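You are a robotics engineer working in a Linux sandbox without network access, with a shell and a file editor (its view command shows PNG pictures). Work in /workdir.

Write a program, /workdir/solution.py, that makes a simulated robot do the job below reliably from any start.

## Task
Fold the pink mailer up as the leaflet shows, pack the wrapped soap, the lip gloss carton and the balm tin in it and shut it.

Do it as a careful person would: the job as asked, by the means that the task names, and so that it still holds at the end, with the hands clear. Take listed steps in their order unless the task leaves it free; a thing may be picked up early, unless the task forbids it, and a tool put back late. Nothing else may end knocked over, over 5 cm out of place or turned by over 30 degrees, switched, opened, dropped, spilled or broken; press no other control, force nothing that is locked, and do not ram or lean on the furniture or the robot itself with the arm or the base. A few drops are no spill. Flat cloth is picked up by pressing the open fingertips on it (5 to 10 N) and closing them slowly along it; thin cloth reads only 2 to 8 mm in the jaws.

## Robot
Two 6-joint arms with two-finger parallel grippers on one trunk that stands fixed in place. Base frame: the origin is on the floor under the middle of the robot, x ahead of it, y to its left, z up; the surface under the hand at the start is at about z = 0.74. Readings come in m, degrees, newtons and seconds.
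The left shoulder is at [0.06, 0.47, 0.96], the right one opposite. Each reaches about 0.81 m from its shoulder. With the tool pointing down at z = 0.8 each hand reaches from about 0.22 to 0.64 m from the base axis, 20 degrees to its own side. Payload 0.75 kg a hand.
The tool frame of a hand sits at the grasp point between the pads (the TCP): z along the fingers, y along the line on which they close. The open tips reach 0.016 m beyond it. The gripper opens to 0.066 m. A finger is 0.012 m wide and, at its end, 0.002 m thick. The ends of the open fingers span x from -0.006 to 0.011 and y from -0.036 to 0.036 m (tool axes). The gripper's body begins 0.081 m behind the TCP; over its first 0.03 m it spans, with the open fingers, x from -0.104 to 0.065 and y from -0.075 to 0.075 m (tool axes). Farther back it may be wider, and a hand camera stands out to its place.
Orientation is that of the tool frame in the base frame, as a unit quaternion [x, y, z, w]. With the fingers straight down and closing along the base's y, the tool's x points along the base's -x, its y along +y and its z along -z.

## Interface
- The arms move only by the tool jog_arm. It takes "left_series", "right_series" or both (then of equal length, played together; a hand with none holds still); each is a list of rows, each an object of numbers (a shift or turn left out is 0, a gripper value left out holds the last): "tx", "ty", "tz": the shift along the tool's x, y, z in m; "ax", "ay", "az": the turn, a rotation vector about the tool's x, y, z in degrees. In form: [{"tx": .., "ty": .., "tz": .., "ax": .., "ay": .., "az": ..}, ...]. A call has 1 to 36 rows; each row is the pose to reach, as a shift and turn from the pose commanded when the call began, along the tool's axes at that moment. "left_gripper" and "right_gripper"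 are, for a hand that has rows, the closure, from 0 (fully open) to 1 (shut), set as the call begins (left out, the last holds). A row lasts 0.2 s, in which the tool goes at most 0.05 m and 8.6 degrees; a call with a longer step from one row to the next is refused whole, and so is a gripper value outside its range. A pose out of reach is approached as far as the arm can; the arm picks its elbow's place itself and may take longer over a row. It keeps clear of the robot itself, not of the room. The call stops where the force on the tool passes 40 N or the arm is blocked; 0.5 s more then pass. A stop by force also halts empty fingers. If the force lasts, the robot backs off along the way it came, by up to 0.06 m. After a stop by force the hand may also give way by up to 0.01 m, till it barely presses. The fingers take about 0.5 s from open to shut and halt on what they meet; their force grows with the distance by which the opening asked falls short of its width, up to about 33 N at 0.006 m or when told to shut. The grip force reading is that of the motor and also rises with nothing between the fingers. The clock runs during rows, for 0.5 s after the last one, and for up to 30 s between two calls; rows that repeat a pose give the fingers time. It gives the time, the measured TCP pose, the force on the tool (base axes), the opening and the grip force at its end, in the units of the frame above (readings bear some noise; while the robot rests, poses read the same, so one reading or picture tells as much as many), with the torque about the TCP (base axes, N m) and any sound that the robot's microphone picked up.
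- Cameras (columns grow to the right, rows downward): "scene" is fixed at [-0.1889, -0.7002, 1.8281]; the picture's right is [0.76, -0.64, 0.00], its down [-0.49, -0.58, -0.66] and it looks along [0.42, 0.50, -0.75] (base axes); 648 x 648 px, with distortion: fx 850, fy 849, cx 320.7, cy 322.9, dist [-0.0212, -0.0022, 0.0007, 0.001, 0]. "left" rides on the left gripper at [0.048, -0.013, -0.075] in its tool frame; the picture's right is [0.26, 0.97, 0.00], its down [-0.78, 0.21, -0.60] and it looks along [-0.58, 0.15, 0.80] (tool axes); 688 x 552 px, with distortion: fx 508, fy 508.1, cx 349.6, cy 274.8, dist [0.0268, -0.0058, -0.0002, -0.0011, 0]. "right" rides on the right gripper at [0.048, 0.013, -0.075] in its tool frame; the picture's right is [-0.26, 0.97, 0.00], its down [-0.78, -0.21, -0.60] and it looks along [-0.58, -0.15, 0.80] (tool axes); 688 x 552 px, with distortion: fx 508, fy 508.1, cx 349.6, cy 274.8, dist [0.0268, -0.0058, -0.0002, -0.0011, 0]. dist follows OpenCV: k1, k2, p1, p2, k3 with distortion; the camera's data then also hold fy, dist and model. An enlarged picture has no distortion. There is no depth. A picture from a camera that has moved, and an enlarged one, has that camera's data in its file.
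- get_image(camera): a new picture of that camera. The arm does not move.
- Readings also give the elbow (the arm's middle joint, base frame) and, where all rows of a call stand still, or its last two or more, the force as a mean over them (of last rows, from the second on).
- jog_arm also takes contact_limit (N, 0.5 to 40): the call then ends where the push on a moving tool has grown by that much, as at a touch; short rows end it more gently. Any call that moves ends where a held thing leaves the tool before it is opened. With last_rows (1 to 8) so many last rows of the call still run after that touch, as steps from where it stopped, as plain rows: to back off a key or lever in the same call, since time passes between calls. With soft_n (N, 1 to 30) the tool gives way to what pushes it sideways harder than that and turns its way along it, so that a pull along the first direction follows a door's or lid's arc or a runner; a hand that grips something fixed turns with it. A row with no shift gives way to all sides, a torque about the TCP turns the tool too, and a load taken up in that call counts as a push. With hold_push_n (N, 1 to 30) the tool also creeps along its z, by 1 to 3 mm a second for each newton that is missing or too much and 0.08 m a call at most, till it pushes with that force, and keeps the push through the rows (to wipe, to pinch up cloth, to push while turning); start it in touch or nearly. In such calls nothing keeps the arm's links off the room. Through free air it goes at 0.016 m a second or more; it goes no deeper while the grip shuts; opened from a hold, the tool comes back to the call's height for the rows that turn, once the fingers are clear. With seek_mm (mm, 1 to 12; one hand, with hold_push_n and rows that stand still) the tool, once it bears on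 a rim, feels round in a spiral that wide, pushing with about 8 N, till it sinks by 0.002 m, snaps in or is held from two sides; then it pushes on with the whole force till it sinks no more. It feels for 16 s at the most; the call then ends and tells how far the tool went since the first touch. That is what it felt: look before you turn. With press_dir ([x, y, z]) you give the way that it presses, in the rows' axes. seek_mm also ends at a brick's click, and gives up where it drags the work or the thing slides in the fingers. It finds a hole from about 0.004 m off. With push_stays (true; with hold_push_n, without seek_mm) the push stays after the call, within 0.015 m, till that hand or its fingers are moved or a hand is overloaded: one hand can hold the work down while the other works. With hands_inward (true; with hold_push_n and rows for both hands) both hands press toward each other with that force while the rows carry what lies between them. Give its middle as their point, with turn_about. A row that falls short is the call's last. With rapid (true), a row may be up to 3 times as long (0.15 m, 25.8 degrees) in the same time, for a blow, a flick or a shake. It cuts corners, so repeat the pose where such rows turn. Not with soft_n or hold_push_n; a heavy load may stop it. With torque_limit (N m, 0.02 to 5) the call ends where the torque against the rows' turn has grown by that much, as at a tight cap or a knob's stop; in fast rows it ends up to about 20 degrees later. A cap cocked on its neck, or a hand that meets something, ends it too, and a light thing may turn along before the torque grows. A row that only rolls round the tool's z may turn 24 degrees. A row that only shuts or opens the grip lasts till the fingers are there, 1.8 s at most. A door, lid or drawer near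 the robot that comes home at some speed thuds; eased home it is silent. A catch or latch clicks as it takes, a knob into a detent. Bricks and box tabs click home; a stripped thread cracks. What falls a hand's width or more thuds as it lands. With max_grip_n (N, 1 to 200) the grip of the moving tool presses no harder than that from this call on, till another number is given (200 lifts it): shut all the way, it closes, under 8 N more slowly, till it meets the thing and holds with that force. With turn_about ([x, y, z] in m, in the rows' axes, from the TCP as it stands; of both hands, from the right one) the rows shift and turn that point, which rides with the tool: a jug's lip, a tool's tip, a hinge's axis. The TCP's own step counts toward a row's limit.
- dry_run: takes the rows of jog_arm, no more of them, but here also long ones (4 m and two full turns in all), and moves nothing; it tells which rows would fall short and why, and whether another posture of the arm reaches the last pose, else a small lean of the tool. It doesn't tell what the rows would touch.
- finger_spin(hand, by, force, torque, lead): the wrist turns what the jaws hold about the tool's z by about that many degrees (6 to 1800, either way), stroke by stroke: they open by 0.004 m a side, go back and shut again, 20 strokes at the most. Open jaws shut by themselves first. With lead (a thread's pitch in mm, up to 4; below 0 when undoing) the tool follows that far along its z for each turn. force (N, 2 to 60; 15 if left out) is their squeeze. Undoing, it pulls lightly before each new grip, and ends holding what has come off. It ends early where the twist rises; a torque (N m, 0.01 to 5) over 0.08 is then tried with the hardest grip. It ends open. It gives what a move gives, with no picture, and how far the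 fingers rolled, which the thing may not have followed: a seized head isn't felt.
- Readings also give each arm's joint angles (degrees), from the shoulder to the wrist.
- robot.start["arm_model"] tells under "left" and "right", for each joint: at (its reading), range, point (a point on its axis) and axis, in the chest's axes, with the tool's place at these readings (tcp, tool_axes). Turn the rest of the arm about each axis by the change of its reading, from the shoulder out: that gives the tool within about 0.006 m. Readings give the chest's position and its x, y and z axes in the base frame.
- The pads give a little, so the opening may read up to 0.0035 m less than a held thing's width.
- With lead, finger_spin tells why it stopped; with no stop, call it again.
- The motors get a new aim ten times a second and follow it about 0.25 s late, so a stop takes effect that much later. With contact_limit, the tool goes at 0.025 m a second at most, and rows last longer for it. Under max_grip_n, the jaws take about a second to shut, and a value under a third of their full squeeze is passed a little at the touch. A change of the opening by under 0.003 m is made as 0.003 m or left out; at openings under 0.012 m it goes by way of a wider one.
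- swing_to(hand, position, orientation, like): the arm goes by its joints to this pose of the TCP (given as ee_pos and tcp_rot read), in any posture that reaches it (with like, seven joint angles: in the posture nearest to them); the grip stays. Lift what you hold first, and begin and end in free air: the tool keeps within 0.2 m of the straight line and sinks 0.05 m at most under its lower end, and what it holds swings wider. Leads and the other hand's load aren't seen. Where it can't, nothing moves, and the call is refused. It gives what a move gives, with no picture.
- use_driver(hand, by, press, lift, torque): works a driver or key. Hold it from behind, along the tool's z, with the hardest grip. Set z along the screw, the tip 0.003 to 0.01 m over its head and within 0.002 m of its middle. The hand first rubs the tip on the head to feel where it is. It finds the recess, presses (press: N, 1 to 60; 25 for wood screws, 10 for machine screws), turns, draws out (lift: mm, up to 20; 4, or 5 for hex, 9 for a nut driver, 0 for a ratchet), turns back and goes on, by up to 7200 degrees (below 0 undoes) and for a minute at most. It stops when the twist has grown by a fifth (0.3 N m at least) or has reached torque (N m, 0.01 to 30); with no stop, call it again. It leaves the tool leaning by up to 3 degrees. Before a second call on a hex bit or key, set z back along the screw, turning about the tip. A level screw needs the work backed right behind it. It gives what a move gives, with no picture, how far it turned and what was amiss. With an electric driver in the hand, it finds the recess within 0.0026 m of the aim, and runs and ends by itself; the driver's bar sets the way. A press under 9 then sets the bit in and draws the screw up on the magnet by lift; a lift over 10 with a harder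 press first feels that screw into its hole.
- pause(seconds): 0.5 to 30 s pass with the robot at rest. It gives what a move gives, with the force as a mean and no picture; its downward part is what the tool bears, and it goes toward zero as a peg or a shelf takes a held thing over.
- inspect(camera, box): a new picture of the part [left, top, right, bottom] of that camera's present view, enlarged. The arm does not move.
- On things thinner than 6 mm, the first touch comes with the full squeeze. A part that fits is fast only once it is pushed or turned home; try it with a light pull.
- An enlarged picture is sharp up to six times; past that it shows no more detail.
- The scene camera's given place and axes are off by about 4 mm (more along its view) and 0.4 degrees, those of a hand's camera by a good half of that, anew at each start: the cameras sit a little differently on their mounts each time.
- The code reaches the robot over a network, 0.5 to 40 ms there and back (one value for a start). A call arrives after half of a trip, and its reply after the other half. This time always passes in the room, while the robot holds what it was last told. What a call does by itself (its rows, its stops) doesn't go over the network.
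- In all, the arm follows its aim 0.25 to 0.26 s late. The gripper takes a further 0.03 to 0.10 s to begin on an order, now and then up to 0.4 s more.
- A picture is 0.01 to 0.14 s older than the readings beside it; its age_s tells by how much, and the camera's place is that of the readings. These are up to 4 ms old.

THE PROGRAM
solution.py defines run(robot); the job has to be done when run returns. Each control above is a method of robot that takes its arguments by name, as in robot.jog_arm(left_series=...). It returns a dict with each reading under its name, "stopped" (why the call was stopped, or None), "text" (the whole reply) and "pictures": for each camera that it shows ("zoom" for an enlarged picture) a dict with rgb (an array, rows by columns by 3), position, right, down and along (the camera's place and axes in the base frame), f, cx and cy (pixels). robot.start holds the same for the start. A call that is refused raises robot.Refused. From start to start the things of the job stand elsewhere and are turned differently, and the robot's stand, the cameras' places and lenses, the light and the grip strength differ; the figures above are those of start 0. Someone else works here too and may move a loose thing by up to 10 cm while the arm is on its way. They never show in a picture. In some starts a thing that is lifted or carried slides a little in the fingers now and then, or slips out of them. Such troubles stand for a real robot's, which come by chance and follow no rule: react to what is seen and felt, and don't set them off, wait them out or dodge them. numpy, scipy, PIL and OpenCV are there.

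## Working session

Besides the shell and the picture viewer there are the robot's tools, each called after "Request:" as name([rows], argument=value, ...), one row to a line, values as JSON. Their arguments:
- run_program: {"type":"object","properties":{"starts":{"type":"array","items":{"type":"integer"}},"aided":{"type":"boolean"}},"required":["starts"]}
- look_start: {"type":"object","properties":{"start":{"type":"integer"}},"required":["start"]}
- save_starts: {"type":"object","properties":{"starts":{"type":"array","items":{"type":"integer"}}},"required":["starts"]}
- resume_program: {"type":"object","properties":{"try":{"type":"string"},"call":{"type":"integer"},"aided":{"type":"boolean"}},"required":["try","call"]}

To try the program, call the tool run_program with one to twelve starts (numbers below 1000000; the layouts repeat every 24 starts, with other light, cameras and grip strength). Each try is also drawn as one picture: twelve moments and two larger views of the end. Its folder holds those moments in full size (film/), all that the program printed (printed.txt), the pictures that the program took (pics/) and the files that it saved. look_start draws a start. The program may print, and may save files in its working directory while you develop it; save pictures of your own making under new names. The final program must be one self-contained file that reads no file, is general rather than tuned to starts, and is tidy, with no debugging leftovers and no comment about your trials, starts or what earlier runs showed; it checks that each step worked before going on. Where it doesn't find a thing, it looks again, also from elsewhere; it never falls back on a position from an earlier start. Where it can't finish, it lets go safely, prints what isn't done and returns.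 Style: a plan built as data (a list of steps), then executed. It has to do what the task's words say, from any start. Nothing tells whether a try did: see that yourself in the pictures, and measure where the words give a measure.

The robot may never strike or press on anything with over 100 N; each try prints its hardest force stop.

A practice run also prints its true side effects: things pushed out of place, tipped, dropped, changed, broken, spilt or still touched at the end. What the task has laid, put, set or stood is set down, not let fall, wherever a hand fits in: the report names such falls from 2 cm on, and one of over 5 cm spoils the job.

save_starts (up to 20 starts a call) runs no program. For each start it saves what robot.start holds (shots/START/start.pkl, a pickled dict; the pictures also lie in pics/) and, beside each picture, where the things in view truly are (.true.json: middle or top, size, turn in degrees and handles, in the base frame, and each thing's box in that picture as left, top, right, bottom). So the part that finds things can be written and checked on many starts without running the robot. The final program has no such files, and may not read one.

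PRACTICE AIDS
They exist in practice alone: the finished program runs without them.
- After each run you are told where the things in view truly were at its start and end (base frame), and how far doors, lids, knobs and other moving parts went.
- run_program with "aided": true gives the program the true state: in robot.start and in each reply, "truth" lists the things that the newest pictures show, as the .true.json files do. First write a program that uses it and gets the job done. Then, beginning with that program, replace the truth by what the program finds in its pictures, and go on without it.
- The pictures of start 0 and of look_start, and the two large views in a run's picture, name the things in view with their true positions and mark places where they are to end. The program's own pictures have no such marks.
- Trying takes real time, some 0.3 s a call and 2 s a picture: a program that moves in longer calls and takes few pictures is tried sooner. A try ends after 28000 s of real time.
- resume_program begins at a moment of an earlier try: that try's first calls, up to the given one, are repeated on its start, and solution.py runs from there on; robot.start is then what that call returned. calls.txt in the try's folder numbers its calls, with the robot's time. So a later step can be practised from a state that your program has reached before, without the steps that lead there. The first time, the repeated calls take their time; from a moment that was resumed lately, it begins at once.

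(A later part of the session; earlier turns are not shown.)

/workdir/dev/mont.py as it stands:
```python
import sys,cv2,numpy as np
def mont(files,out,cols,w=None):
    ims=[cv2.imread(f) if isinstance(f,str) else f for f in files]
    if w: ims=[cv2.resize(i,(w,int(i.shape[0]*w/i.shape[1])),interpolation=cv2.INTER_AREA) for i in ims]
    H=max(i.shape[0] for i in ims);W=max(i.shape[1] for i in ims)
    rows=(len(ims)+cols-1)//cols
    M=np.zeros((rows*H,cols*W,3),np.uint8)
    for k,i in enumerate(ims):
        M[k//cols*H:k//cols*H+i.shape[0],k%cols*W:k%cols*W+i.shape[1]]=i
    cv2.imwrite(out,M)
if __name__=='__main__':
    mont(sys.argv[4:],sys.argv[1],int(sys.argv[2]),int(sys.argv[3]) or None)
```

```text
start 12: the program ran to its end; ended at 1020 s after 437 calls; force stops 0; side effects: none; picture: runs/086_start12/film.png
truly, at the start (base frame, m): pink mailer middle [0.287, 0.268, 0.741], turned -61.0 degrees; wrapped soap middle [0.372, -0.256, 0.755], turned -158.0 degrees; pink mailer inside top [0.29, 0.27, 0.743], turned -61.0 degrees; lip gloss carton middle [0.34, -0.178, 0.755], turned -158.0 degrees; balm tin middle [0.31, -0.103, 0.754], turned -158.0 degrees; project board middle [0.34, -0.178, 0.743], turned -158.0 degrees; pink mailer right outer wall middle [0.348, 0.159, 0.741], turned to -0.0 degrees (shut 90.0, open 0.0); pink mailer right back ear middle [0.421, 0.211, 0.741], turned to 0.0 degrees (shut 90.0, open 0.0); pink mailer right wall top middle [0.365, 0.129, 0.741], turned to 0.0 degrees (shut 90.0, open 0.0); pink mailer back wall middle [0.366, 0.313, 0.741], turned to -0.0 degrees (shut 90.0, open 0.0); pink mailer right inner wall middle [0.382, 0.099, 0.741], turned to 0.0 degrees (shut 90.0, open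 0.0); pink mailer right front ear middle [0.266, 0.123, 0.741], turned to -0.0 degrees (shut 90.0, open 0.0); pink mailer right lid wing middle [0.495, 0.265, 0.741], turned to 0.0 degrees (shut 90.0, open 0.0); pink mailer front wall middle [0.208, 0.223, 0.741], turned to 0.0 degrees (shut 90.0, open 0.0); pink mailer lid middle [0.443, 0.356, 0.741], turned to -0.0 degrees (shut 90.0, open 0.0); pink mailer left back ear middle [0.307, 0.413, 0.741], turned to 0.0 degrees (shut 90.0, open 0.0)
truly, at the end (base frame, m): pink mailer middle [0.349, 0.098, 0.741], turned -27.0 degrees; pillow mist middle [0.336, -0.62, 0.786], turned -90.0 degrees; project board middle [0.34, -0.178, 0.743], turned -158.0 degrees; pink mailer left wall top middle [0.269, 0.139, 0.805], turned to 80.8 degrees (shut 90.0, open 0.0); tray middle [0.506, -0.65, 0.757], turned -90.0 degrees; pink mailer back wall middle [0.376, 0.15, 0.773], turned to 91.2 degrees (shut 90.0, open 0.0); pink mailer left lid wing middle [0.276, 0.136, 0.779], turned to 90.0 degrees (shut 90.0, open 0.0); pink mailer left outer wall middle [0.266, 0.141, 0.773], turned to 89.6 degrees (shut 90.0, open 0.0); pink mailer left inner wall middle [0.272, 0.138, 0.775], turned to 98.4 degrees (shut 90.0, open 0.0); pink mailer lid middle [0.349, 0.098, 0.802], turned to 91.1 degrees (shut 90.0, open 0.0); pink mailer left front ear middle [0.254, 0.11, 0.772], turned to 89.5 degrees (shut 90.0, open 0.0)
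truly, parts that move: pink mailer right outer wall turns from 90 (shut) to 0 (open) degrees: -0 at the start, -0.1 to 90.4 on the way, 89.7 at the end; pink mailer right back ear turns from 90 (shut) to 0 (open) degrees: 0 at the start, -13.8 to 145.7 on the way, 89.5 at the end; pink mailer right wall top turns from 90 (shut) to 0 (open) degrees: 0 at the start, 0 to 88.4 on the way, 79.2 at the end; pink mailer back wall turns from 90 (shut) to 0 (open) degrees: -0 at the start, -0 to 142.6 on the way, 91.2 at the end; pink mailer right inner wall turns from 90 (shut) to 0 (open) degrees: 0 at the start, 0 to 106.6 on the way, 100 at the end; pink mailer right front ear turns from 90 (shut) to 0 (open) degrees: -0 at the start, -3.7 to 145.8 on the way, 89.5 at the end; pink mailer right lid wing turns from 90 (shut) to 0 (open) degrees: 0 at the start, 0 to 163.4 on the way, 97.2 at the end; pink mailer front wall turns from 90 (shut) to 0 (open) degrees: 0 at the start, -0.1 to 137.3 on the way, 89.2 at the end
soap [-44.   9.  12.] -93 0
carton [-8.  8. 12.] -93 0
tin [43.  9. 11.] -70 0
#437 end ([0.349, 0.098, 0.741], -27.0, 0) bw=91 l=91 lfe=90 liw=98 llwi=90 low=90 lwto=81

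start 19: the program ran to its end; ended at 1023 s after 454 calls; force stops 0; side effects: none; picture: runs/086_start19/film.png
truly, at the start (base frame, m): pink mailer middle [0.379, 0.194, 0.741], turned -74.0 degrees; wrapped soap middle [0.501, -0.342, 0.755], turned -179.0 degrees; pink mailer inside top [0.383, 0.195, 0.743], turned -74.0 degrees; lip gloss carton middle [0.5, -0.257, 0.755], turned -179.0 degrees; balm tin middle [0.499, -0.177, 0.754], turned -179.0 degrees; pink mailer right front ear middle [0.325, 0.058, 0.741], turned to -0.0 degrees (shut 90.0, open 0.0); pink mailer front wall middle [0.292, 0.17, 0.741], turned to 0.0 degrees (shut 90.0, open 0.0); pink mailer right outer wall middle [0.413, 0.074, 0.741], turned to -0.0 degrees (shut 90.0, open 0.0); pink mailer right wall top middle [0.422, 0.04, 0.741], turned to 0.0 degrees (shut 90.0, open 0.0); pink mailer right inner wall middle [0.432, 0.007, 0.741], turned to 0.0 degrees (shut 90.0, open 0.0); pink mailer right back ear middle [0.496, 0.106, 0.741], turned to 0.0 degrees (shut 90.0, open 0.0); pink mailer back wall middle [0.466, 0.219, 0.741], turned to -0.0 degrees (shut 90.0, open 0.0); pink mailer left front ear middle [0.262, 0.282, 0.741], turned to -0.0 degrees (shut 90.0, open 0.0); pink mailer left outer wall middle [0.345, 0.314, 0.741], turned to -0.0 degrees (shut 90.0, open 0.0); pink mailer left wall top middle [0.336, 0.348, 0.741], turned to 0.0 degrees (shut 90.0, open 0.0); pink mailer left back ear middle [0.433, 0.33, 0.741], turned to 0.0 degrees (shut 90.0, open 0.0)
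truly, at the end (base frame, m): pink mailer middle [0.376, 0.102, 0.741], turned -28.0 degrees; pink mailer left back ear middle [0.311, 0.173, 0.771], turned to 89.5 degrees (shut 90.0, open 0.0); pink mailer left wall top middle [0.296, 0.144, 0.805], turned to 81.2 degrees (shut 90.0, open 0.0); pink mailer back wall middle [0.403, 0.154, 0.773], turned to 91.2 degrees (shut 90.0, open 0.0); pink mailer left outer wall middle [0.293, 0.146, 0.773], turned to 89.6 degrees (shut 90.0, open 0.0); pink mailer left lid wing middle [0.304, 0.141, 0.779], turned to 90.6 degrees (shut 90.0, open 0.0); pink mailer left inner wall middle [0.299, 0.143, 0.775], turned to 98.1 degrees (shut 90.0, open 0.0); pink mailer lid middle [0.376, 0.102, 0.802], turned to 91.1 degrees (shut 90.0, open 0.0)
truly, parts that move: pink mailer right front ear turns from 90 (shut) to 0 (open) degrees: -0 at the start, -5.8 to 144 on the way, 89.5 at the end; pink mailer front wall turns from 90 (shut) to 0 (open) degrees: 0 at the start, -0.1 to 138.7 on the way, 89.2 at the end; pink mailer right outer wall turns from 90 (shut) to 0 (open) degrees: -0 at the start, -0.6 to 90.4 on the way, 89.7 at the end; pink mailer right wall top turns from 90 (shut) to 0 (open) degrees: 0 at the start, -0.1 to 80.7 on the way, 79.7 at the end; pink mailer right inner wall turns from 90 (shut) to 0 (open) degrees: 0 at the start, 0 to 109.4 on the way, 99.6 at the end; pink mailer right back ear turns from 90 (shut) to 0 (open) degrees: 0 at the start, -14.4 to 147.1 on the way, 89.5 at the end; pink mailer back wall turns from 90 (shut) to 0 (open) degrees: -0 at the start, -0 to 142.9 on the way, 91.2 at the end; pink mailer left front ear turns from 90 (shut) to 0 (open) degrees: -0 at the start, -5.8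 to 153.4 on the way, 89.5 at the end
soap [-49.   3.  12.] -92 0
carton [-8.  3. 12.] -93 0
tin [44.  1. 11.] -88 0
#454 end ([0.376, 0.102, 0.741], -28.0, 0) bw=91 l=91 lbe=90 lfe=90 liw=98 llwi=91 low=90 lwto=81

start 20: the program ran to its end; ended at 1077 s after 482 calls; force stops 0; side effects: none; picture: runs/086_start20/film.png
truly, at the start (base frame, m): pink mailer middle [0.36, 0.107, 0.741], turned -114.0 degrees; wrapped soap middle [0.487, -0.348, 0.755], turned -174.0 degrees; pink mailer inside top [0.364, 0.106, 0.743], turned -114.0 degrees; lip gloss carton middle [0.478, -0.263, 0.755], turned -174.0 degrees; balm tin middle [0.469, -0.184, 0.754], turned -174.0 degrees; project board middle [0.478, -0.263, 0.743], turned -174.0 degrees; pink mailer right front ear middle [0.231, 0.038, 0.741], turned to -0.0 degrees (shut 90.0, open 0.0); pink mailer right outer wall middle [0.309, -0.007, 0.741], turned to -0.0 degrees (shut 90.0, open 0.0); pink mailer right wall top middle [0.294, -0.038, 0.741], turned to 0.0 degrees (shut 90.0, open 0.0); pink mailer front wall middle [0.278, 0.145, 0.741], turned to 0.0 degrees (shut 90.0, open 0.0); pink mailer right inner wall middle [0.28, -0.07, 0.741], turned to 0.0 degrees (shut 90.0, open 0.0); pink mailer right back ear middle [0.393, -0.036, 0.741], turned to 0.0 degrees (shut 90.0, open 0.0); pink mailer back wall middle [0.443, 0.07, 0.741], turned to -0.0 degrees (shut 90.0, open 0.0); pink mailer left front ear middle [0.327, 0.25, 0.741], turned to -0.0 degrees (shut 90.0, open 0.0); pink mailer right lid wing middle [0.481, -0.063, 0.741], turned to 0.0 degrees (shut 90.0, open 0.0); pink mailer left outer wall middle [0.412, 0.221, 0.741], turned to -0.0 degrees (shut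 90.0, open 0.0)
truly, at the end (base frame, m): pink mailer middle [0.365, 0.105, 0.741], turned -27.0 degrees; project board middle [0.478, -0.263, 0.743], turned -174.0 degrees; pillow mist middle [0.386, -0.77, 0.786], turned -90.0 degrees; pink mailer left back ear middle [0.3, 0.174, 0.771], turned to 89.5 degrees (shut 90.0, open 0.0); pink mailer left wall top middle [0.285, 0.146, 0.805], turned to 80.1 degrees (shut 90.0, open 0.0)
truly, parts that move: pink mailer right front ear turns from 90 (shut) to 0 (open) degrees: -0 at the start, -5.8 to 146.8 on the way, 89.5 at the end; pink mailer right outer wall turns from 90 (shut) to 0 (open) degrees: -0 at the start, -0.1 to 90.5 on the way, 89.7 at the end; pink mailer right wall top turns from 90 (shut) to 0 (open) degrees: 0 at the start, -0.1 to 95.5 on the way, 79.4 at the end; pink mailer front wall turns from 90 (shut) to 0 (open) degrees: 0 at the start, 0 to 138.7 on the way, 89.3 at the end; pink mailer right inner wall turns from 90 (shut) to 0 (open) degrees: 0 at the start, 0 to 110.1 on the way, 99.8 at the end; pink mailer right back ear turns from 90 (shut) to 0 (open) degrees: 0 at the start, -19.3 to 145.5 on the way, 89.5 at the end; pink mailer back wall turns from 90 (shut) to 0 (open) degrees: -0 at the start, -0 to 144.6 on the way, 91.2 at the end; pink mailer left front ear turns from 90 (shut) to 0 (open) degrees: -0 at the start, -5.8 to 151.4 on the way, 89.5 at the end
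soap [-47.  -0.  12.] -92 0
carton [-6.  1. 12.] -93 0
tin [46.  1. 11.] -83 0
#482 end ([0.365, 0.105, 0.741], -27.0, 0) lbe=90 lwto=80

start 21: the program ran to its end; ended at 1021 s after 442 calls; force stops 0; side effects: none; picture: runs/086_start21/film.png
truly, at the start (base frame, m): pink mailer middle [0.281, 0.2, 0.741], turned -64.0 degrees; wrapped soap middle [0.323, -0.161, 0.755], turned 92.0 degrees; pink mailer inside top [0.284, 0.202, 0.743], turned -64.0 degrees; lip gloss carton middle [0.408, -0.158, 0.755], turned 92.0 degrees; balm tin middle [0.488, -0.155, 0.754], turned 92.0 degrees; project board middle [0.408, -0.158, 0.743], turned 92.0 degrees; pink mailer back wall middle [0.362, 0.24, 0.741], turned to -0.0 degrees (shut 90.0, open 0.0); pink mailer lid middle [0.442, 0.279, 0.741], turned to -0.0 degrees (shut 90.0, open 0.0); pink mailer right inner wall middle [0.366, 0.026, 0.741], turned to 0.0 degrees (shut 90.0, open 0.0); pink mailer right lid wing middle [0.489, 0.185, 0.741], turned to 0.0 degrees (shut 90.0, open 0.0); pink mailer right back ear middle [0.412, 0.135, 0.741], turned to 0.0 degrees (shut 90.0, open 0.0); pink mailer left lid wing middle [0.396, 0.374, 0.741], turned to 0.0 degrees (shut 90.0, open 0.0); pink mailer right wall top middle [0.351, 0.057, 0.741], turned to 0.0 degrees (shut 90.0, open 0.0); pink mailer left back ear middle [0.31, 0.344, 0.741], turned to 0.0 degrees (shut 90.0, open 0.0); pink mailer tuck flap middle [0.519, 0.316, 0.741], turned to -0.0 degrees (shut 90.0, open 0.0); pink mailer right front ear middle [0.251, 0.057, 0.741], turned to -0.0 degrees (shut 90.0, open 0.0)
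truly, at the end (base frame, m): pink mailer middle [0.348, 0.103, 0.741], turned -26.0 degrees; project board middle [0.408, -0.158, 0.743], turned 92.0 degrees; pink mailer left wall top middle [0.267, 0.143, 0.805], turned to 84.4 degrees (shut 90.0, open 0.0); pink mailer back wall middle [0.374, 0.155, 0.773], turned to 91.1 degrees (shut 90.0, open 0.0); pink mailer left lid wing middle [0.274, 0.14, 0.779], turned to 89.3 degrees (shut 90.0, open 0.0); pink mailer left outer wall middle [0.264, 0.144, 0.773], turned to 89.6 degrees (shut 90.0, open 0.0); pink mailer left inner wall middle [0.27, 0.141, 0.774], turned to 94.9 degrees (shut 90.0, open 0.0); pink mailer lid middle [0.348, 0.103, 0.802], turned to 91.2 degrees (shut 90.0, open 0.0); pink mailer left front ear middle [0.252, 0.113, 0.772], turned to 89.5 degrees (shut 90.0, open 0.0)
truly, parts that move: pink mailer back wall turns from 90 (shut) to 0 (open) degrees: -0 at the start, -0 to 145.8 on the way, 91.1 at the end; pink mailer lid turns from 90 (shut) to 0 (open) degrees: -0 at the start, -3.4 to 91.3 on the way, 91.2 at the end; pink mailer right inner wall turns from 90 (shut) to 0 (open) degrees: 0 at the start, 0 to 104.1 on the way, 99.2 at the end; pink mailer right lid wing turns from 90 (shut) to 0 (open) degrees: 0 at the start, 0 to 163.8 on the way, 95.9 at the end; pink mailer right back ear turns from 90 (shut) to 0 (open) degrees: 0 at the start, -22.5 to 145.5 on the way, 89.5 at the end; pink mailer left lid wing turns from 90 (shut) to 0 (open) degrees: 0 at the start, -26.4 to 164 on the way, 89.3 at the end; pink mailer right wall top turns from 90 (shut) to 0 (open) degrees: 0 at the start, -0.1 to 99 on the way, 80 at the end; pink mailer left back ear turns from 90 (shut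) to 0 (open) degrees: 0 at the start, -9.2 to 145.9 on the way, 89.5 at the end
soap [-51.  -1.  12.] 91 0
carton [-9. -1. 12.] 89 0
tin [46.  1. 11.] -179 0
#442 end ([0.348, 0.103, 0.741], -26.0, 0) bw=91 l=91 lfe=90 liw=95 llwi=89 low=90 lwto=84

start 22: the program ran to its end; ended at 978 s after 421 calls; force stops 0; side effects: none; picture: runs/086_start22/film.png
truly, at the start (base frame, m): pink mailer middle [0.311, 0.23, 0.741], turned -59.0 degrees; wrapped soap middle [0.297, -0.197, 0.755], turned 79.0 degrees; pink mailer inside top [0.314, 0.232, 0.743], turned -59.0 degrees; lip gloss carton middle [0.381, -0.212, 0.755], turned 79.0 degrees; balm tin middle [0.459, -0.227, 0.754], turned 79.0 degrees; project board middle [0.381, -0.212, 0.743], turned 79.0 degrees; pink mailer right front ear middle [0.295, 0.085, 0.741], turned to -0.0 degrees (shut 90.0, open 0.0); pink mailer front wall middle [0.234, 0.183, 0.741], turned to 0.0 degrees (shut 90.0, open 0.0); pink mailer right outer wall middle [0.376, 0.124, 0.741], turned to -0.0 degrees (shut 90.0, open 0.0); pink mailer right inner wall middle [0.412, 0.065, 0.741], turned to 0.0 degrees (shut 90.0, open 0.0); pink mailer right wall top middle [0.394, 0.094, 0.741], turned to 0.0 degrees (shut 90.0, open 0.0); pink mailer right back ear middle [0.447, 0.178, 0.741], turned to 0.0 degrees (shut 90.0, open 0.0); pink mailer left front ear middle [0.174, 0.283, 0.741], turned to -0.0 degrees (shut 90.0, open 0.0); pink mailer back wall middle [0.388, 0.278, 0.741], turned to -0.0 degrees (shut 90.0, open 0.0); pink mailer left outer wall middle [0.245, 0.337, 0.741], turned to -0.0 degrees (shut 90.0, open 0.0); pink mailer left wall top middle [0.227, 0.367, 0.741], turned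 to 0.0 degrees (shut 90.0, open 0.0)
truly, at the end (base frame, m): pink mailer middle [0.355, 0.097, 0.741], turned -28.0 degrees; pillow mist middle [0.336, -0.67, 0.786], turned -90.0 degrees; pink mailer left back ear middle [0.291, 0.167, 0.771], turned to 89.5 degrees (shut 90.0, open 0.0); tray middle [0.506, -0.7, 0.757], turned -90.0 degrees; pink mailer left wall top middle [0.275, 0.139, 0.805], turned to 85.6 degrees (shut 90.0, open 0.0); pink mailer back wall middle [0.382, 0.148, 0.773], turned to 91.1 degrees (shut 90.0, open 0.0); pink mailer left lid wing middle [0.283, 0.136, 0.779], turned to 90.0 degrees (shut 90.0, open 0.0); pink mailer left outer wall middle [0.272, 0.141, 0.773], turned to 89.6 degrees (shut 90.0, open 0.0); pink mailer left inner wall middle [0.279, 0.137, 0.774], turned to 93.7 degrees (shut 90.0, open 0.0); project board middle [0.381, -0.212, 0.743], turned 79.0 degrees; pink mailer lid middle [0.355, 0.097, 0.802], turned to 91.2 degrees (shut 90.0, open 0.0)
truly, parts that move: pink mailer right front ear turns from 90 (shut) to 0 (open) degrees: -0 at the start, -5.8 to 143.8 on the way, 89.5 at the end; pink mailer front wall turns from 90 (shut) to 0 (open) degrees: 0 at the start, -0.1 to 138.7 on the way, 89.2 at the end; pink mailer right outer wall turns from 90 (shut) to 0 (open) degrees: -0 at the start, -0.1 to 90.4 on the way, 89.6 at the end; pink mailer right inner wall turns from 90 (shut) to 0 (open) degrees: 0 at the start, 0 to 110.9 on the way, 98.8 at the end; pink mailer right wall top turns from 90 (shut) to 0 (open) degrees: 0 at the start, 0 to 81.7 on the way, 80.5 at the end; pink mailer right back ear turns from 90 (shut) to 0 (open) degrees: 0 at the start, -14 to 144.1 on the way, 89.5 at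 the end; pink mailer left front ear turns from 90 (shut) to 0 (open) degrees: -0 at the start, -5.8 to 151.4 on the way, 89.5 at the end; pink mailer back wall turns from 90 (shut) to 0 (open) degrees: -0 at the start, -0 to 142.7 on the way, 91.1 at the end
soap [-52.  -6.  12.] 92 0
carton [-11.  -2.  12.] 89 0
tin [43.  3. 11.] 169 0
#421 end ([0.355, 0.097, 0.741], -28.0, 0) bw=91 l=91 lbe=90 lfe=90 liw=94 llwi=90 low=90 lwto=86

start 23: the program ran to its end; ended at 1071 s after 453 calls; force stops 0; side effects: none; picture: runs/086_start23/film.png
truly, at the start (base frame, m): pink mailer middle [0.301, 0.061, 0.741], turned -92.0 degrees; wrapped soap middle [0.335, -0.257, 0.755], turned 99.0 degrees; pink mailer inside top [0.305, 0.061, 0.743], turned -92.0 degrees; lip gloss carton middle [0.419, -0.244, 0.755], turned 99.0 degrees; balm tin middle [0.498, -0.231, 0.754], turned 99.0 degrees; pink mailer front wall middle [0.211, 0.063, 0.741], turned to 0.0 degrees (shut 90.0, open 0.0); project board middle [0.419, -0.244, 0.743], turned 99.0 degrees; pink mailer back wall middle [0.392, 0.058, 0.741], turned to -0.0 degrees (shut 90.0, open 0.0); pink mailer left outer wall middle [0.305, 0.186, 0.741], turned to -0.0 degrees (shut 90.0, open 0.0); pink mailer right inner wall middle [0.296, -0.133, 0.741], turned to 0.0 degrees (shut 90.0, open 0.0); pink mailer left front ear middle [0.216, 0.179, 0.741], turned to -0.0 degrees (shut 90.0, open 0.0); pink mailer right outer wall middle [0.298, -0.064, 0.741], turned to -0.0 degrees (shut 90.0, open 0.0); pink mailer right front ear middle [0.209, -0.053, 0.741], turned to -0.0 degrees (shut 90.0, open 0.0); pink mailer left back ear middle [0.394, 0.174, 0.741], turned to 0.0 degrees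 (shut 90.0, open 0.0); pink mailer left wall top middle [0.306, 0.22, 0.741], turned to 0.0 degrees (shut 90.0, open 0.0); pink mailer right wall top middle [0.297, -0.099, 0.741], turned to 0.0 degrees (shut 90.0, open 0.0)
truly, at the end (base frame, m): pink mailer middle [0.358, 0.109, 0.741], turned -27.0 degrees; wrapped soap middle [0.31, 0.129, 0.752], turned 64.0 degrees; pink mailer inside top [0.36, 0.113, 0.743], turned -27.0 degrees; lip gloss carton middle [0.351, 0.114, 0.752], turned 63.0 degrees; balm tin middle [0.398, 0.092, 0.751], turned 178.0 degrees; pink mailer left lid wing middle [0.284, 0.144, 0.819], turned to 91.1 degrees (shut 90.0, open 0.0); pink mailer left wall top middle [0.278, 0.15, 0.805], turned to 80.3 degrees (shut 90.0, open 0.0); pink mailer back wall middle [0.385, 0.161, 0.773], turned to 90.5 degrees (shut 90.0, open 0.0); project board middle [0.419, -0.243, 0.743], turned 99.0 degrees; pink mailer lid middle [0.363, 0.119, 0.838], turned to 54.3 degrees (shut 90.0, open 0.0); pink mailer left outer wall middle [0.275, 0.152, 0.773], turned to 89.6 degrees (shut 90.0, open 0.0); pink mailer left inner wall middle [0.281, 0.149, 0.775], turned to 99.0 degrees (shut 90.0, open 0.0); tray middle [0.506, -0.75, 0.757], turned -90.0 degrees; pink mailer left front ear middle [0.263, 0.122, 0.771], turned to 89.5 degrees (shut 90.0, open 0.0); pink mailer tuck flap middle [0.33, 0.054, 0.861], turned to 53.9 degrees (shut 90.0, open 0.0)
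truly, parts that move: pink mailer front wall turns from 90 (shut) to 0 (open) degrees: 0 at the start, 0 to 139 on the way, 91 at the end; pink mailer back wall turns from 90 (shut) to 0 (open) degrees: -0 at the start, -0 to 145.6 on the way, 90.5 at the end; pink mailer left outer wall turns from 90 (shut) to 0 (open) degrees: -0 at the start, -0 to 90.4 on the way, 89.6 at the end; pink mailer right inner wall turns from 90 (shut) to 0 (open) degrees: 0 at the start, 0 to 110.4 on the way, 99.1 at the end; pink mailer left front ear turns from 90 (shut) to 0 (open) degrees: -0 at the start, -6.3 to 154.4 on the way, 89.5 at the end; pink mailer right outer wall turns from 90 (shut) to 0 (open) degrees: -0 at the start, -0.1 to 90.4 on the way, 89.6 at the end; pink mailer right front ear turns from 90 (shut) to 0 (open) degrees: -0 at the start, -6.3 to 141.4 on the way, 89.5 at the end; pink mailer left back ear turns from 90 (shut) to 0 (open) degrees: 0 at the start, -22.6 to 145.2 on the way, 89.5 at the end
soap [-52.  -4.  12.] 91 0
carton [-9.  1. 12.] 90 0
tin [43.  3. 11.] -155 0
#453 end ([0.358, 0.109, 0.741], -27.0, 0) bw=90 l=54 lfe=90 liw=99 llwi=91 low=90 lwto=80 tuf=54

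start 2: the program ran to its end; ended at 1821 s after 795 calls; force stops 0; side effects: none; picture: runs/086_start2/film.png
truly, at the start (base frame, m): pink mailer middle [0.41, 0.28, 0.741], turned -64.0 degrees; wrapped soap middle [0.594, -0.215, 0.755], turned -133.0 degrees; pink mailer inside top [0.414, 0.282, 0.743], turned -64.0 degrees; lip gloss carton middle [0.531, -0.157, 0.755], turned -133.0 degrees; balm tin middle [0.472, -0.103, 0.754], turned -133.0 degrees; pink mailer front wall middle [0.329, 0.241, 0.741], turned to 0.0 degrees (shut 90.0, open 0.0); pink mailer right front ear middle [0.38, 0.137, 0.741], turned to -0.0 degrees (shut 90.0, open 0.0); pink mailer right outer wall middle [0.464, 0.168, 0.741], turned to -0.0 degrees (shut 90.0, open 0.0); pink mailer right wall top middle [0.48, 0.136, 0.741], turned to 0.0 degrees (shut 90.0, open 0.0); pink mailer left front ear middle [0.279, 0.346, 0.741], turned to -0.0 degrees (shut 90.0, open 0.0); pink mailer right inner wall middle [0.494, 0.105, 0.741], turned to 0.0 degrees (shut 90.0, open 0.0); pink mailer left outer wall middle [0.356, 0.393, 0.741], turned to -0.0 degrees (shut 90.0, open 0.0); pink mailer right back ear middle [0.541, 0.214, 0.741], turned to 0.0 degrees (shut 90.0, open 0.0); pink mailer back wall middle [0.492, 0.32, 0.741], turned to -0.0 degrees (shut 90.0, open 0.0); pink mailer left wall top middle [0.34, 0.424, 0.741], turned to 0.0 degrees (shut 90.0, open 0.0); project board middle [0.531, -0.157, 0.743], turned -133.0 degrees
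truly, at the end (base frame, m): pink mailer middle [0.385, 0.115, 0.741], turned -90.0 degrees; wrapped soap middle [0.594, -0.215, 0.755], turned -133.0 degrees; pink mailer inside top [0.389, 0.115, 0.743], turned -90.0 degrees; lip gloss carton middle [0.531, -0.157, 0.755], turned -133.0 degrees; balm tin middle [0.472, -0.103, 0.754], turned -133.0 degrees; pillow mist middle [0.386, -0.62, 0.786], turned -90.0 degrees; pink mailer left front ear middle [0.348, 0.204, 0.775], turned to 90.9 degrees (shut 90.0, open 0.0); pink mailer front wall middle [0.322, 0.115, 0.772], turned to 82.1 degrees (shut 90.0, open 0.0); pink mailer left inner wall middle [0.385, 0.309, 0.744], turned to 1.2 degrees (shut 90.0, open 0.0); pink mailer left wall top middle [0.385, 0.274, 0.742], turned to 1.2 degrees (shut 90.0, open 0.0); pink mailer left lid wing middle [0.475, 0.22, 0.859], turned to -4.0 degrees (shut 90.0, open 0.0); pink mailer left outer wall middle [0.385, 0.24, 0.742], turned to 0.5 degrees (shut 90.0, open 0.0); pink mailer left back ear middle [0.426, 0.206, 0.777], turned to 86.1 degrees (shut 90.0, open 0.0); earplugs middle [0.376, -0.7, 0.752], turned -78.0 degrees; pink mailer tuck flap middle [0.494, 0.114, 0.941], turned to 0.3 degrees (shut 90.0, open 0.0); pink mailer lid middle [0.473, 0.114, 0.858], turned to -0.3 degrees (shut 90.0, open 0.0)
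truly, parts that move: pink mailer front wall turns from 90 (shut) to 0 (open) degrees: 0 at the start, 0 to 138.2 on the way, 82.1 at the end; pink mailer right front ear turns from 90 (shut) to 0 (open) degrees: -0 at the start, -5 to 147.1 on the way, 86.9 at the end; pink mailer right outer wall turns from 90 (shut) to 0 (open) degrees: -0 at the start, -0 to 90.5 on the way, 13.9 at the end; pink mailer right wall top turns from 90 (shut) to 0 (open) degrees: 0 at the start, 0 to 63.6 on the way, 29.4 at the end; pink mailer left front ear turns from 90 (shut) to 0 (open) degrees: -0 at the start, -5 to 153.6 on the way, 90.9 at the end; pink mailer right inner wall turns from 90 (shut) to 0 (open) degrees: 0 at the start, 0 to 121.8 on the way, 63.4 at the end; pink mailer left outer wall turns from 90 (shut) to 0 (open) degrees: -0 at the start, -0 to 4.2 on the way, 0.5 at the end; pink mailer right back ear turns from 90 (shut) to 0 (open) degrees: 0 at the start, -10.5 to 147.7 on the way, 87.5 at the end
Trouble: roll side did not come out right.
Trouble: roll side did not come out right.
Trouble: roll side did not come out right.
Trouble: roll side did not come out right.
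Trouble: roll side did not come out right.
Trouble: roll side did not come out right.
Trouble: roll side did not come out right.
GAVE UP 5 roll the right side 794 a step failed again and again
soap [330. 209.  15.] -43 0
carton [272. 146.  15.] -43 0
tin [218.  87.  14.] -43 0
#795 end ([0.385, 0.115, 0.741], -90.0, 0) fw=82 lbe=86 lfe=91 liw=1 llwi=-4 lwto=1

start 6: the program ran to its end; ended at 1136 s after 474 calls; force stops 0; side effects: none; picture: runs/086_start6/film.png
truly, at the start (base frame, m): pink mailer middle [0.371, 0.141, 0.741], turned -87.0 degrees; wrapped soap middle [0.431, -0.163, 0.755], turned 86.0 degrees; pink mailer inside top [0.375, 0.142, 0.743], turned -87.0 degrees; lip gloss carton middle [0.515, -0.168, 0.755], turned 86.0 degrees; balm tin middle [0.595, -0.174, 0.754], turned 86.0 degrees; pink mailer front wall middle [0.281, 0.137, 0.741], turned to 0.0 degrees (shut 90.0, open 0.0); pink mailer right front ear middle [0.288, 0.021, 0.741], turned to -0.0 degrees (shut 90.0, open 0.0); pink mailer right outer wall middle [0.378, 0.017, 0.741], turned to -0.0 degrees (shut 90.0, open 0.0); pink mailer back wall middle [0.462, 0.146, 0.741], turned to -0.0 degrees (shut 90.0, open 0.0); pink mailer right wall top middle [0.38, -0.018, 0.741], turned to 0.0 degrees (shut 90.0, open 0.0); pink mailer left front ear middle [0.276, 0.253, 0.741], turned to -0.0 degrees (shut 90.0, open 0.0); pink mailer left outer wall middle [0.364, 0.266, 0.741], turned to -0.0 degrees (shut 90.0, open 0.0); pink mailer right back ear middle [0.466, 0.03, 0.741], turned to 0.0 degrees (shut 90.0, open 0.0); pink mailer right inner wall middle [0.382, -0.052, 0.741], turned to 0.0 degrees (shut 90.0, open 0.0); project board middle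 [0.515, -0.168, 0.743], turned 86.0 degrees; pink mailer left wall top middle [0.363, 0.301, 0.741], turned to 0.0 degrees (shut 90.0, open 0.0)
truly, at the end (base frame, m): pink mailer middle [0.367, 0.099, 0.741], turned -28.0 degrees; pink mailer left wall top middle [0.287, 0.141, 0.805], turned to 79.6 degrees (shut 90.0, open 0.0); pink mailer left outer wall middle [0.284, 0.143, 0.773], turned to 89.7 degrees (shut 90.0, open 0.0); pink mailer left back ear middle [0.302, 0.17, 0.771], turned to 89.5 degrees (shut 90.0, open 0.0); pink mailer left inner wall middle [0.29, 0.14, 0.775], turned to 99.6 degrees (shut 90.0, open 0.0); pink mailer left lid wing middle [0.295, 0.138, 0.779], turned to 91.8 degrees (shut 90.0, open 0.0); pillow mist middle [0.436, -0.67, 0.786], turned -90.0 degrees; pink mailer lid middle [0.367, 0.099, 0.802], turned to 91.1 degrees (shut 90.0, open 0.0); pink mailer back wall middle [0.394, 0.15, 0.773], turned to 91.2 degrees (shut 90.0, open 0.0); pink mailer tuck flap middle [0.34, 0.049, 0.772], turned to 88.5 degrees (shut 90.0, open 0.0); pink mailer front wall middle [0.338, 0.046, 0.773], turned to 89.2 degrees (shut 90.0, open 0.0); project board middle [0.515, -0.169, 0.743], turned 86.0 degrees; earplugs middle [0.426, -0.75, 0.752], turned -78.0 degrees
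truly, parts that move: pink mailer front wall turns from 90 (shut) to 0 (open) degrees: 0 at the start, 0 to 138.5 on the way, 89.2 at the end; pink mailer right front ear turns from 90 (shut) to 0 (open) degrees: -0 at the start, -5.5 to 145.5 on the way, 89.5 at the end; pink mailer right outer wall turns from 90 (shut) to 0 (open) degrees: -0 at the start, -0 to 90.5 on the way, 89.6 at the end; pink mailer back wall turns from 90 (shut) to 0 (open) degrees: -0 at the start, -0 to 144.3 on the way, 91.2 at the end; pink mailer right wall top turns from 90 (shut) to 0 (open) degrees: 0 at the start, 0 to 96.1 on the way, 80.2 at the end; pink mailer left front ear turns from 90 (shut) to 0 (open) degrees: -0 at the start, -5.5 to 157.4 on the way, 89.5 at the end; pink mailer left outer wall turns from 90 (shut) to 0 (open) degrees: -0 at the start, -0 to 90.4 on the way, 89.7 at the end; pink mailer right back ear turns from 90 (shut) to 0 (open) degrees: 0 at the start, -18.5 to 146.6 on the way, 89.5 at the end
soap [-47.   3.  12.] 87 0
carton [-9.  1. 12.] 92 0
tin [44.  2. 11.] 162 0
#474 end ([0.367, 0.099, 0.741], -28.0, 0) bw=91 fw=89 l=91 lbe=90 liw=100 llwi=92 low=90 lwto=80 tuf=88

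start 11: the program ran to its end; ended at 1064 s after 458 calls; force stops 0; side effects: none; picture: runs/086_start11/film.png
truly, at the start (base frame, m): pink mailer middle [0.411, 0.129, 0.741], turned -59.0 degrees; wrapped soap middle [0.376, -0.249, 0.755], turned 81.0 degrees; pink mailer inside top [0.414, 0.131, 0.743], turned -59.0 degrees; lip gloss carton middle [0.459, -0.263, 0.755], turned 81.0 degrees; balm tin middle [0.538, -0.275, 0.754], turned 81.0 degrees; project board middle [0.459, -0.263, 0.743], turned 81.0 degrees; pink mailer front wall middle [0.333, 0.082, 0.741], turned to 0.0 degrees (shut 90.0, open 0.0); pink mailer left front ear middle [0.274, 0.182, 0.741], turned to -0.0 degrees (shut 90.0, open 0.0); pink mailer right front ear middle [0.395, -0.016, 0.741], turned to -0.0 degrees (shut 90.0, open 0.0); pink mailer left outer wall middle [0.346, 0.236, 0.741], turned to -0.0 degrees (shut 90.0, open 0.0); pink mailer right outer wall middle [0.475, 0.022, 0.741], turned to -0.0 degrees (shut 90.0, open 0.0); pink mailer right inner wall middle [0.511, -0.037, 0.741], turned to 0.0 degrees (shut 90.0, open 0.0); pink mailer left wall top middle [0.328, 0.266, 0.741], turned to 0.0 degrees (shut 90.0, open 0.0); pink mailer right wall top middle [0.494, -0.007, 0.741], turned to 0.0 degrees (shut 90.0, open 0.0); pink mailer back wall middle [0.488, 0.176, 0.741], turned to -0.0 degrees (shut 90.0, open 0.0); pink mailer left inner wall middle [0.31, 0.295, 0.741], turned to 0.0 degrees (shut 90.0, open 0.0)
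truly, at the end (base frame, m): pink mailer middle [0.382, 0.104, 0.741], turned -27.0 degrees; project board middle [0.46, -0.263, 0.743], turned 81.0 degrees; pink mailer left back ear middle [0.317, 0.174, 0.771], turned to 89.5 degrees (shut 90.0, open 0.0); pink mailer left wall top middle [0.302, 0.145, 0.805], turned to 80.3 degrees (shut 90.0, open 0.0); pink mailer left outer wall middle [0.299, 0.147, 0.773], turned to 89.6 degrees (shut 90.0, open 0.0); pink mailer left lid wing middle [0.31, 0.142, 0.779], turned to 90.5 degrees (shut 90.0, open 0.0); pink mailer left inner wall middle [0.305, 0.143, 0.775], turned to 98.9 degrees (shut 90.0, open 0.0); pink mailer back wall middle [0.409, 0.156, 0.773], turned to 91.2 degrees (shut 90.0, open 0.0); pink mailer lid middle [0.382, 0.104, 0.802], turned to 91.1 degrees (shut 90.0, open 0.0); pink mailer left front ear middle [0.287, 0.116, 0.772], turned to 89.5 degrees (shut 90.0, open 0.0)
truly, parts that move: pink mailer front wall turns from 90 (shut) to 0 (open) degrees: 0 at the start, -3.4 to 138 on the way, 89.2 at the end; pink mailer left front ear turns from 90 (shut) to 0 (open) degrees: -0 at the start, -4.7 to 150.5 on the way, 89.5 at the end; pink mailer right front ear turns from 90 (shut) to 0 (open) degrees: -0 at the start, -4.7 to 147 on the way, 89.5 at the end; pink mailer left outer wall turns from 90 (shut) to 0 (open) degrees: -0 at the start, -0.1 to 90.4 on the way, 89.6 at the end; pink mailer right outer wall turns from 90 (shut) to 0 (open) degrees: -0 at the start, -0.1 to 90.5 on the way, 89.7 at the end; pink mailer right inner wall turns from 90 (shut) to 0 (open) degrees: 0 at the start, 0 to 100.6 on the way, 99.7 at the end; pink mailer left wall top turns from 90 (shut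) to 0 (open) degrees: 0 at the start, 0 to 99.4 on the way, 80.3 at the end; pink mailer right wall top turns from 90 (shut) to 0 (open) degrees: 0 at the start, 0 to 91.9 on the way, 79.5 at the end
soap [-48.  -1.  12.] 91 0
carton [-7.  7. 12.] 89 0
tin [46.  7. 11.] -175 0
#458 end ([0.382, 0.104, 0.741], -27.0, 0) bw=91 l=91 lbe=90 lfe=90 liw=99 llwi=90 low=90 lwto=80
```

```bash
cd /workdir; tail -14 runs/086_start23/log.txt | cut -c1-170; echo; sed -n '/CK 5/,$p' runs/086_start2/log.txt | cut -c1-190 | head -70; python3 dev/mont.py /tmp/m.png 4 480 $(ls runs/086_start23/seen_*.jpg | tail -2) $(ls runs/086_start20/seen_*.jpg | tail -1) $(ls runs/086_start2/seen_*.jpg | tail -8 | head -5)
```

```text
#417 PACKED ['carton', 'soap', 'tin'] soap[-50.  -2.  12.]1/0 carton[-8.  3. 12.]0/0 tin[42.  6. 11.]-66/0
#419 LOOK 0.96 0s at(349,98,-27) err(-0,-0,0.5) rock 0/0 l=-8/-0 liw=90/99 lwto=90/80 tuf=7/0
#419 pack done l:m[-1 -1  3] op40 r:m[1 0 0] op66 box(-0,-0,0,z0,t0) 
CK 12 419
#431 LOOK 0.91 1s at(351,101,-27) err(-0,-0,0.4) rock 0/0 bw=94/90 l=-4/1 liw=90/99 lwto=90/80 tuf=60/58
#431 crease_tuck done l:m[-0  2 -2] op30 r:m[ 0 -1  0] op66 box(-1,-0,0,z0,t0) tuf=58
#442 in l:m[-1 -3 -0] op34 r:m[ 0 -1  1] op66 box(-1,11,0,z0,t0) l=75 tuf=77
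#452 LOOK 0.94 4s at(357,109,-27) err(-1,-0,0.6) rock 0/0 l=94/54 liw=90/99 lwto=90/80 tuf=81/54
#452 shut_lid done l:m[ 0  2 -3] op66 r:m[ 0 -1  1] op66 box(-1,-0,1,z0,t0) l=54 tuf=54
CK 13 452
soap [-52.  -4.  12.] 91 0
carton [-9.  1. 12.] 90 0
tin [43.  3. 11.] -155 0
#453 end ([0.358, 0.109, 0.741], -27.0, 0) bw=90 l=54 lfe=90 liw=99 llwi=91 low=90 lwto=80 tuf=54

CK 5 181
#190 90 l:m[-2 -1 -3] op2 r:m[-0 -1  2] op0 box(-3,-3,1,z1,t0) bw=80 fw=92 rfe=89 riw=7 row=81 rwto=8
#197 100 l:m[-4 -2 -5] op2 r:m[ 1 -1 -1] op66 box(-7,-4,0,z0,t0) bw=76 rbe=98 riw=47 row=90 rwto=58
STOP 200 stopped in row 3 (right hand): the held thing left the tool; the commanded pose is now the
#206 comb l:m[-2 -2 -5] op2 r:m[-9 -1 12] op20 box(-4,-4,-1,z0,t0) rbe=89 riw=110 rwto=39
#208 -9 l:m[-2 -2 -6] op2 r:m[-5 -1 11] op15 box(-4,-4,-1,z0,t0) bw=80 riw=115 rwto=51
#210 4 l:m[-1 -2 -5] op2 r:m[-4 -3  3] op10 box(-4,-4,-1,z0,t0) riw=121 rwto=57
#212 -9 l:m[-1 -2 -6] op2 r:m[-2 -3  2] op9 box(-3,-4,-1,z0,t0) riw=119 rwto=61
#214 4 l:m[-1 -2 -6] op2 r:m[-4 -3  1] op9 box(-3,-4,-1,z0,t0) 
#216 -9 l:m[-1 -2 -6] op2 r:m[-2 -3 -0] op9 box(-3,-4,-1,z0,t0) 
#218 4 l:m[-0 -2 -6] op2 r:m[-2 -4 -1] op9 box(-2,-5,-1,z0,t0) 
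#220 -9 l:m[-0 -2 -6] op2 r:m[-1 -3 -2] op10 box(-2,-4,-1,z0,t0) 
#222 4 l:m[ 0 -2 -6] op2 r:m[-2 -4 -3] op9 box(-1,-5,-1,z0,t0) 
#228 comb l:m[ 0 -2 -6] op2 r:m[-2 -3  2] op9 box(-2,-4,-1,z1,t0) riw=122 rwto=57
#230 -9 l:m[-0 -2 -6] op2 r:m[-1 -2  3] op9 box(-2,-4,-1,z0,t0) riw=119 rwto=61
#232 4 l:m[ 0 -2 -6] op2 r:m[-2 -2 -0] op9 box(-2,-4,-1,z0,t0) 
#234 -9 l:m[ 1 -2 -6] op2 r:m[-0 -2 -2] op10 box(-1,-4,-1,z0,t0) 
#236 4 l:m[ 1 -2 -6] op2 r:m[-1 -3 -3] op9 box(-1,-4,-1,z0,t0) 
#238 -9 l:m[ 1 -2 -6] op2 r:m[-0 -2 -3] op10 box(-1,-4,-1,z1,t0) 
#240 4 l:m[ 1 -2 -6] op2 r:m[-1 -3 -5] op9 box(-1,-5,-1,z0,t0) 
#242 -9 l:m[ 1 -2 -6] op2 r:m[ 1 -3 -5] op10 box(-0,-5,-2,z1,t0) 
#244 4 l:m[ 1 -2 -6] op2 r:m[-0 -4 -6] op9 box(-0,-5,-2,z1,t0) 
#250 comb l:m[ 0 -2 -6] op2 r:m[-2  0  2] op9 box(-2,-4,-1,z1,t0) riw=121 rwto=57
#252 -9 l:m[ 0 -2 -6] op2 r:m[-0  0  2] op9 box(-1,-4,-1,z0,t0) riw=119 rwto=61
#254 4 l:m[ 0 -2 -6] op2 r:m[-2 -0  1] op9 box(-1,-4,-1,z0,t0) 
#256 -9 l:m[ 1 -2 -6] op2 r:m[-0 -0 -0] op9 box(-1,-4,-1,z0,t0) 
#258 4 l:m[ 1 -2 -6] op2 r:m[-1 -0 -1] op9 box(-1,-4,-1,z0,t0) 
#260 -9 l:m[ 1 -2 -6] op2 r:m[-0 -1 -2] op10 box(-1,-5,-1,z1,t0) 
#262 4 l:m[ 1 -3 -6] op2 r:m[-0 -2 -3] op9 box(-0,-5,-2,z0,t0) 
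#264 -9 l:m[ 1 -2 -6] op2 r:m[ 0 -1 -4] op10 box(-0,-5,-2,z1,t0) 
#266 4 l:m[ 1 -3 -6] op2 r:m[-0 -2 -4] op9 box(-0,-5,-2,z0,t0) 
#274 LOOK 0.95 2s at(389,112,-88) err(-0,-1,-0.7) rock 0/0 
#274 roll_side done l:m[-0  0 -1] op30 r:m[1 1 1] op26 box(-0,-2,-1,z0,t0) fw=82
#274 TROUBLE roll side did not come out right l:m[-0  0 -1] op30 r:m[1 1 1] op26 box(-0,-2,-1,z0,t0) 
#275 LOOK 0.95 2s at(389,112,-88) err(-0,-1,-0.7) rock 0/0 
#282 90 l:m[ 1  0 -1] op2 r:m[2 0 4] op0 box(-1,-1,-1,z0,t0) bw=92 fw=91 rbe=145 riw=77 row=77 rwto=37
#286 100 l:m[ 2  0 -1] op2 r:m[-6 -1 20] op66 box(-1,-1,-1,z0,t0) rbe=78 riw=82 row=38 rwto=40
#292 comb l:m[ 0  1 -1] op2 r:m[-10   6  34] op4 box(-3,-0,0,z0,t0) rbe=89 row=45
#294 -9 l:m[ 0  2 -1] op2 r:m[-13   6  35] op0 box(-3,-0,0,z0,t0) rbe=92 riw=86 rwto=36
#296 4 l:m[ 0  2 -1] op2 r:m[-11   6  35] op0 box(-3,-0,0,z0,t0) rbe=90
#298 -9 l:m[ 0  2 -1] op2 r:m[-11   6  35] op0 box(-3,-0,0,z0,t0) rbe=94
#300 4 l:m[ 0  2 -1] op2 r:m[-10   6  35] op0 box(-3,-0,0,z0,t0) 
#302 -9 l:m[ 0  2 -1] op2 r:m[-11   6  35] op0 box(-3,-0,0,z0,t0) rfe=90
#304 4 l:m[ 0  2 -1] op2 r:m[-10   6  35] op0 box(-3,-0,0,z0,t0) 
#306 -9 l:m[ 0  2 -1] op2 r:m[-11   6  35] op0 box(-3,-0,0,z0,t0) rfe=94
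#308 4 l:m[ 0  2 -1] op2 r:m[-10   6  35] op0 box(-3,-0,0,z0,t0) 
#314 comb l:m[-1  2 -2] op2 r:m[-7  9 32] op0 box(-5,2,1,z0,t0) rbe=107 rfe=114 riw=84 row=37 rwto=42
#316 -9 l:m[-1  2 -2] op2 r:m[-7  9 33] op0 box(-5,2,1,z0,t0) 
#318 4 l:m[-1  2 -2] op2 r:m[-6  9 33] op0 box(-5,2,1,z0,t0) 
#320 -9 l:m[-1  2 -2] op2 r:m[-6  9 33] op0 box(-5,2,1,z0,t0) rfe=116
#322 4 l:m[-1  2 -2] op2 r:m[-5  9 33] op0 box(-5,2,1,z0,t0) 
#324 -9 l:m[-1  2 -2] op2 r:m[0 4 2] op0 box(-5,1,1,z1,t0) bw=82 rbe=102 rfe=116 riw=108 row=28 rwto=50
#326 4 l:m[-1  2 -2] op2 r:m[ 5 -1 -9] op0 box(-5,1,1,z1,t0) rbe=97 riw=118 rwto=52
#328 -9 l:m[-1  2 -2] op2 r:m[  4  -1 -10] op0 box(-5,1,1,z1,t0) rfe=144 row=31
#330 4 l:m[-1  2 -2] op2 r:m[  5  -2 -10] op0 box(-5,1,1,z1,t0) rfe=118
#336 comb l:m[-1  1 -2] op2 r:m[-1  2  5] op0 box(-4,-0,0,z1,t0) bw=78 rfe=103 riw=105 row=27 rwto=46
#338 -9 l:m[-1  1 -2] op2 r:m[ 3  2 -3] op0 box(-4,-0,0,z1,t0) rfe=123 riw=113 rwto=49
#340 4 l:m[-1  1 -2] op2 r:m[  5  -1 -10] op0 box(-4,-0,0,z1,t0) rbe=96 rfe=115 riw=119 rwto=52
#342 -9 l:m[-1  1 -2] op2 r:m[  6  -1 -10] op0 box(-4,-0,0,z1,t0) rfe=139 row=30
#344 4 l:m[-1  1 -2] op2 r:m[  5  -2 -11] op0 box(-4,-0,0,z1,t0) rfe=120
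#346 -9 l:m[-1  1 -2] op2 r:m[  5  -1 -10] op0 box(-4,-0,0,z1,t0) rfe=142
#348 4 l:m[-1  1 -2] op2 r:m[  5  -2 -11] op0 box(-4,-0,0,z1,t0) rfe=119
#350 -9 l:m[-1  1 -2] op2 r:m[  5  -1 -11] op0 box(-4,-0,0,z1,t0) rfe=141
#352 4 l:m[-1  1 -2] op2 r:m[  5  -2 -11] op0 box(-4,-0,0,z1,t0) rfe=118
#360 LOOK 0.94 2s at(388,114,-88) err(-0,-1,-0.7) rock 0/0 
#360 roll_side done l:m[-2 -1 -2] op30 r:m[ 0  2 -0] op26 box(-1,-1,-1,z0,t0) fw=82
#360 TROUBLE roll side did not come out right l:m[-2 -1 -2] op30 r:m[ 0  2 -0] op26 box(-1,-1,-1,z0,t0) 
#361 LOOK 0.94 2s at(388,114,-88) err(-0,-1,-0.6) rock 0/0 
#368 90 l:m[ 0  0 -0] op2 r:m[2 0 0] op0 box(0,-1,-1,z0,t0) bw=83 fw=90 rbe=130 rfe=88 riw=76 row=74 rwto=36
#372 100 l:m[ 0  0 -1] op2 r:m[ 1  3 13] op66 box(0,-1,-1,z0,t0) rbe=72 riw=81 row=32 rwto=40
```

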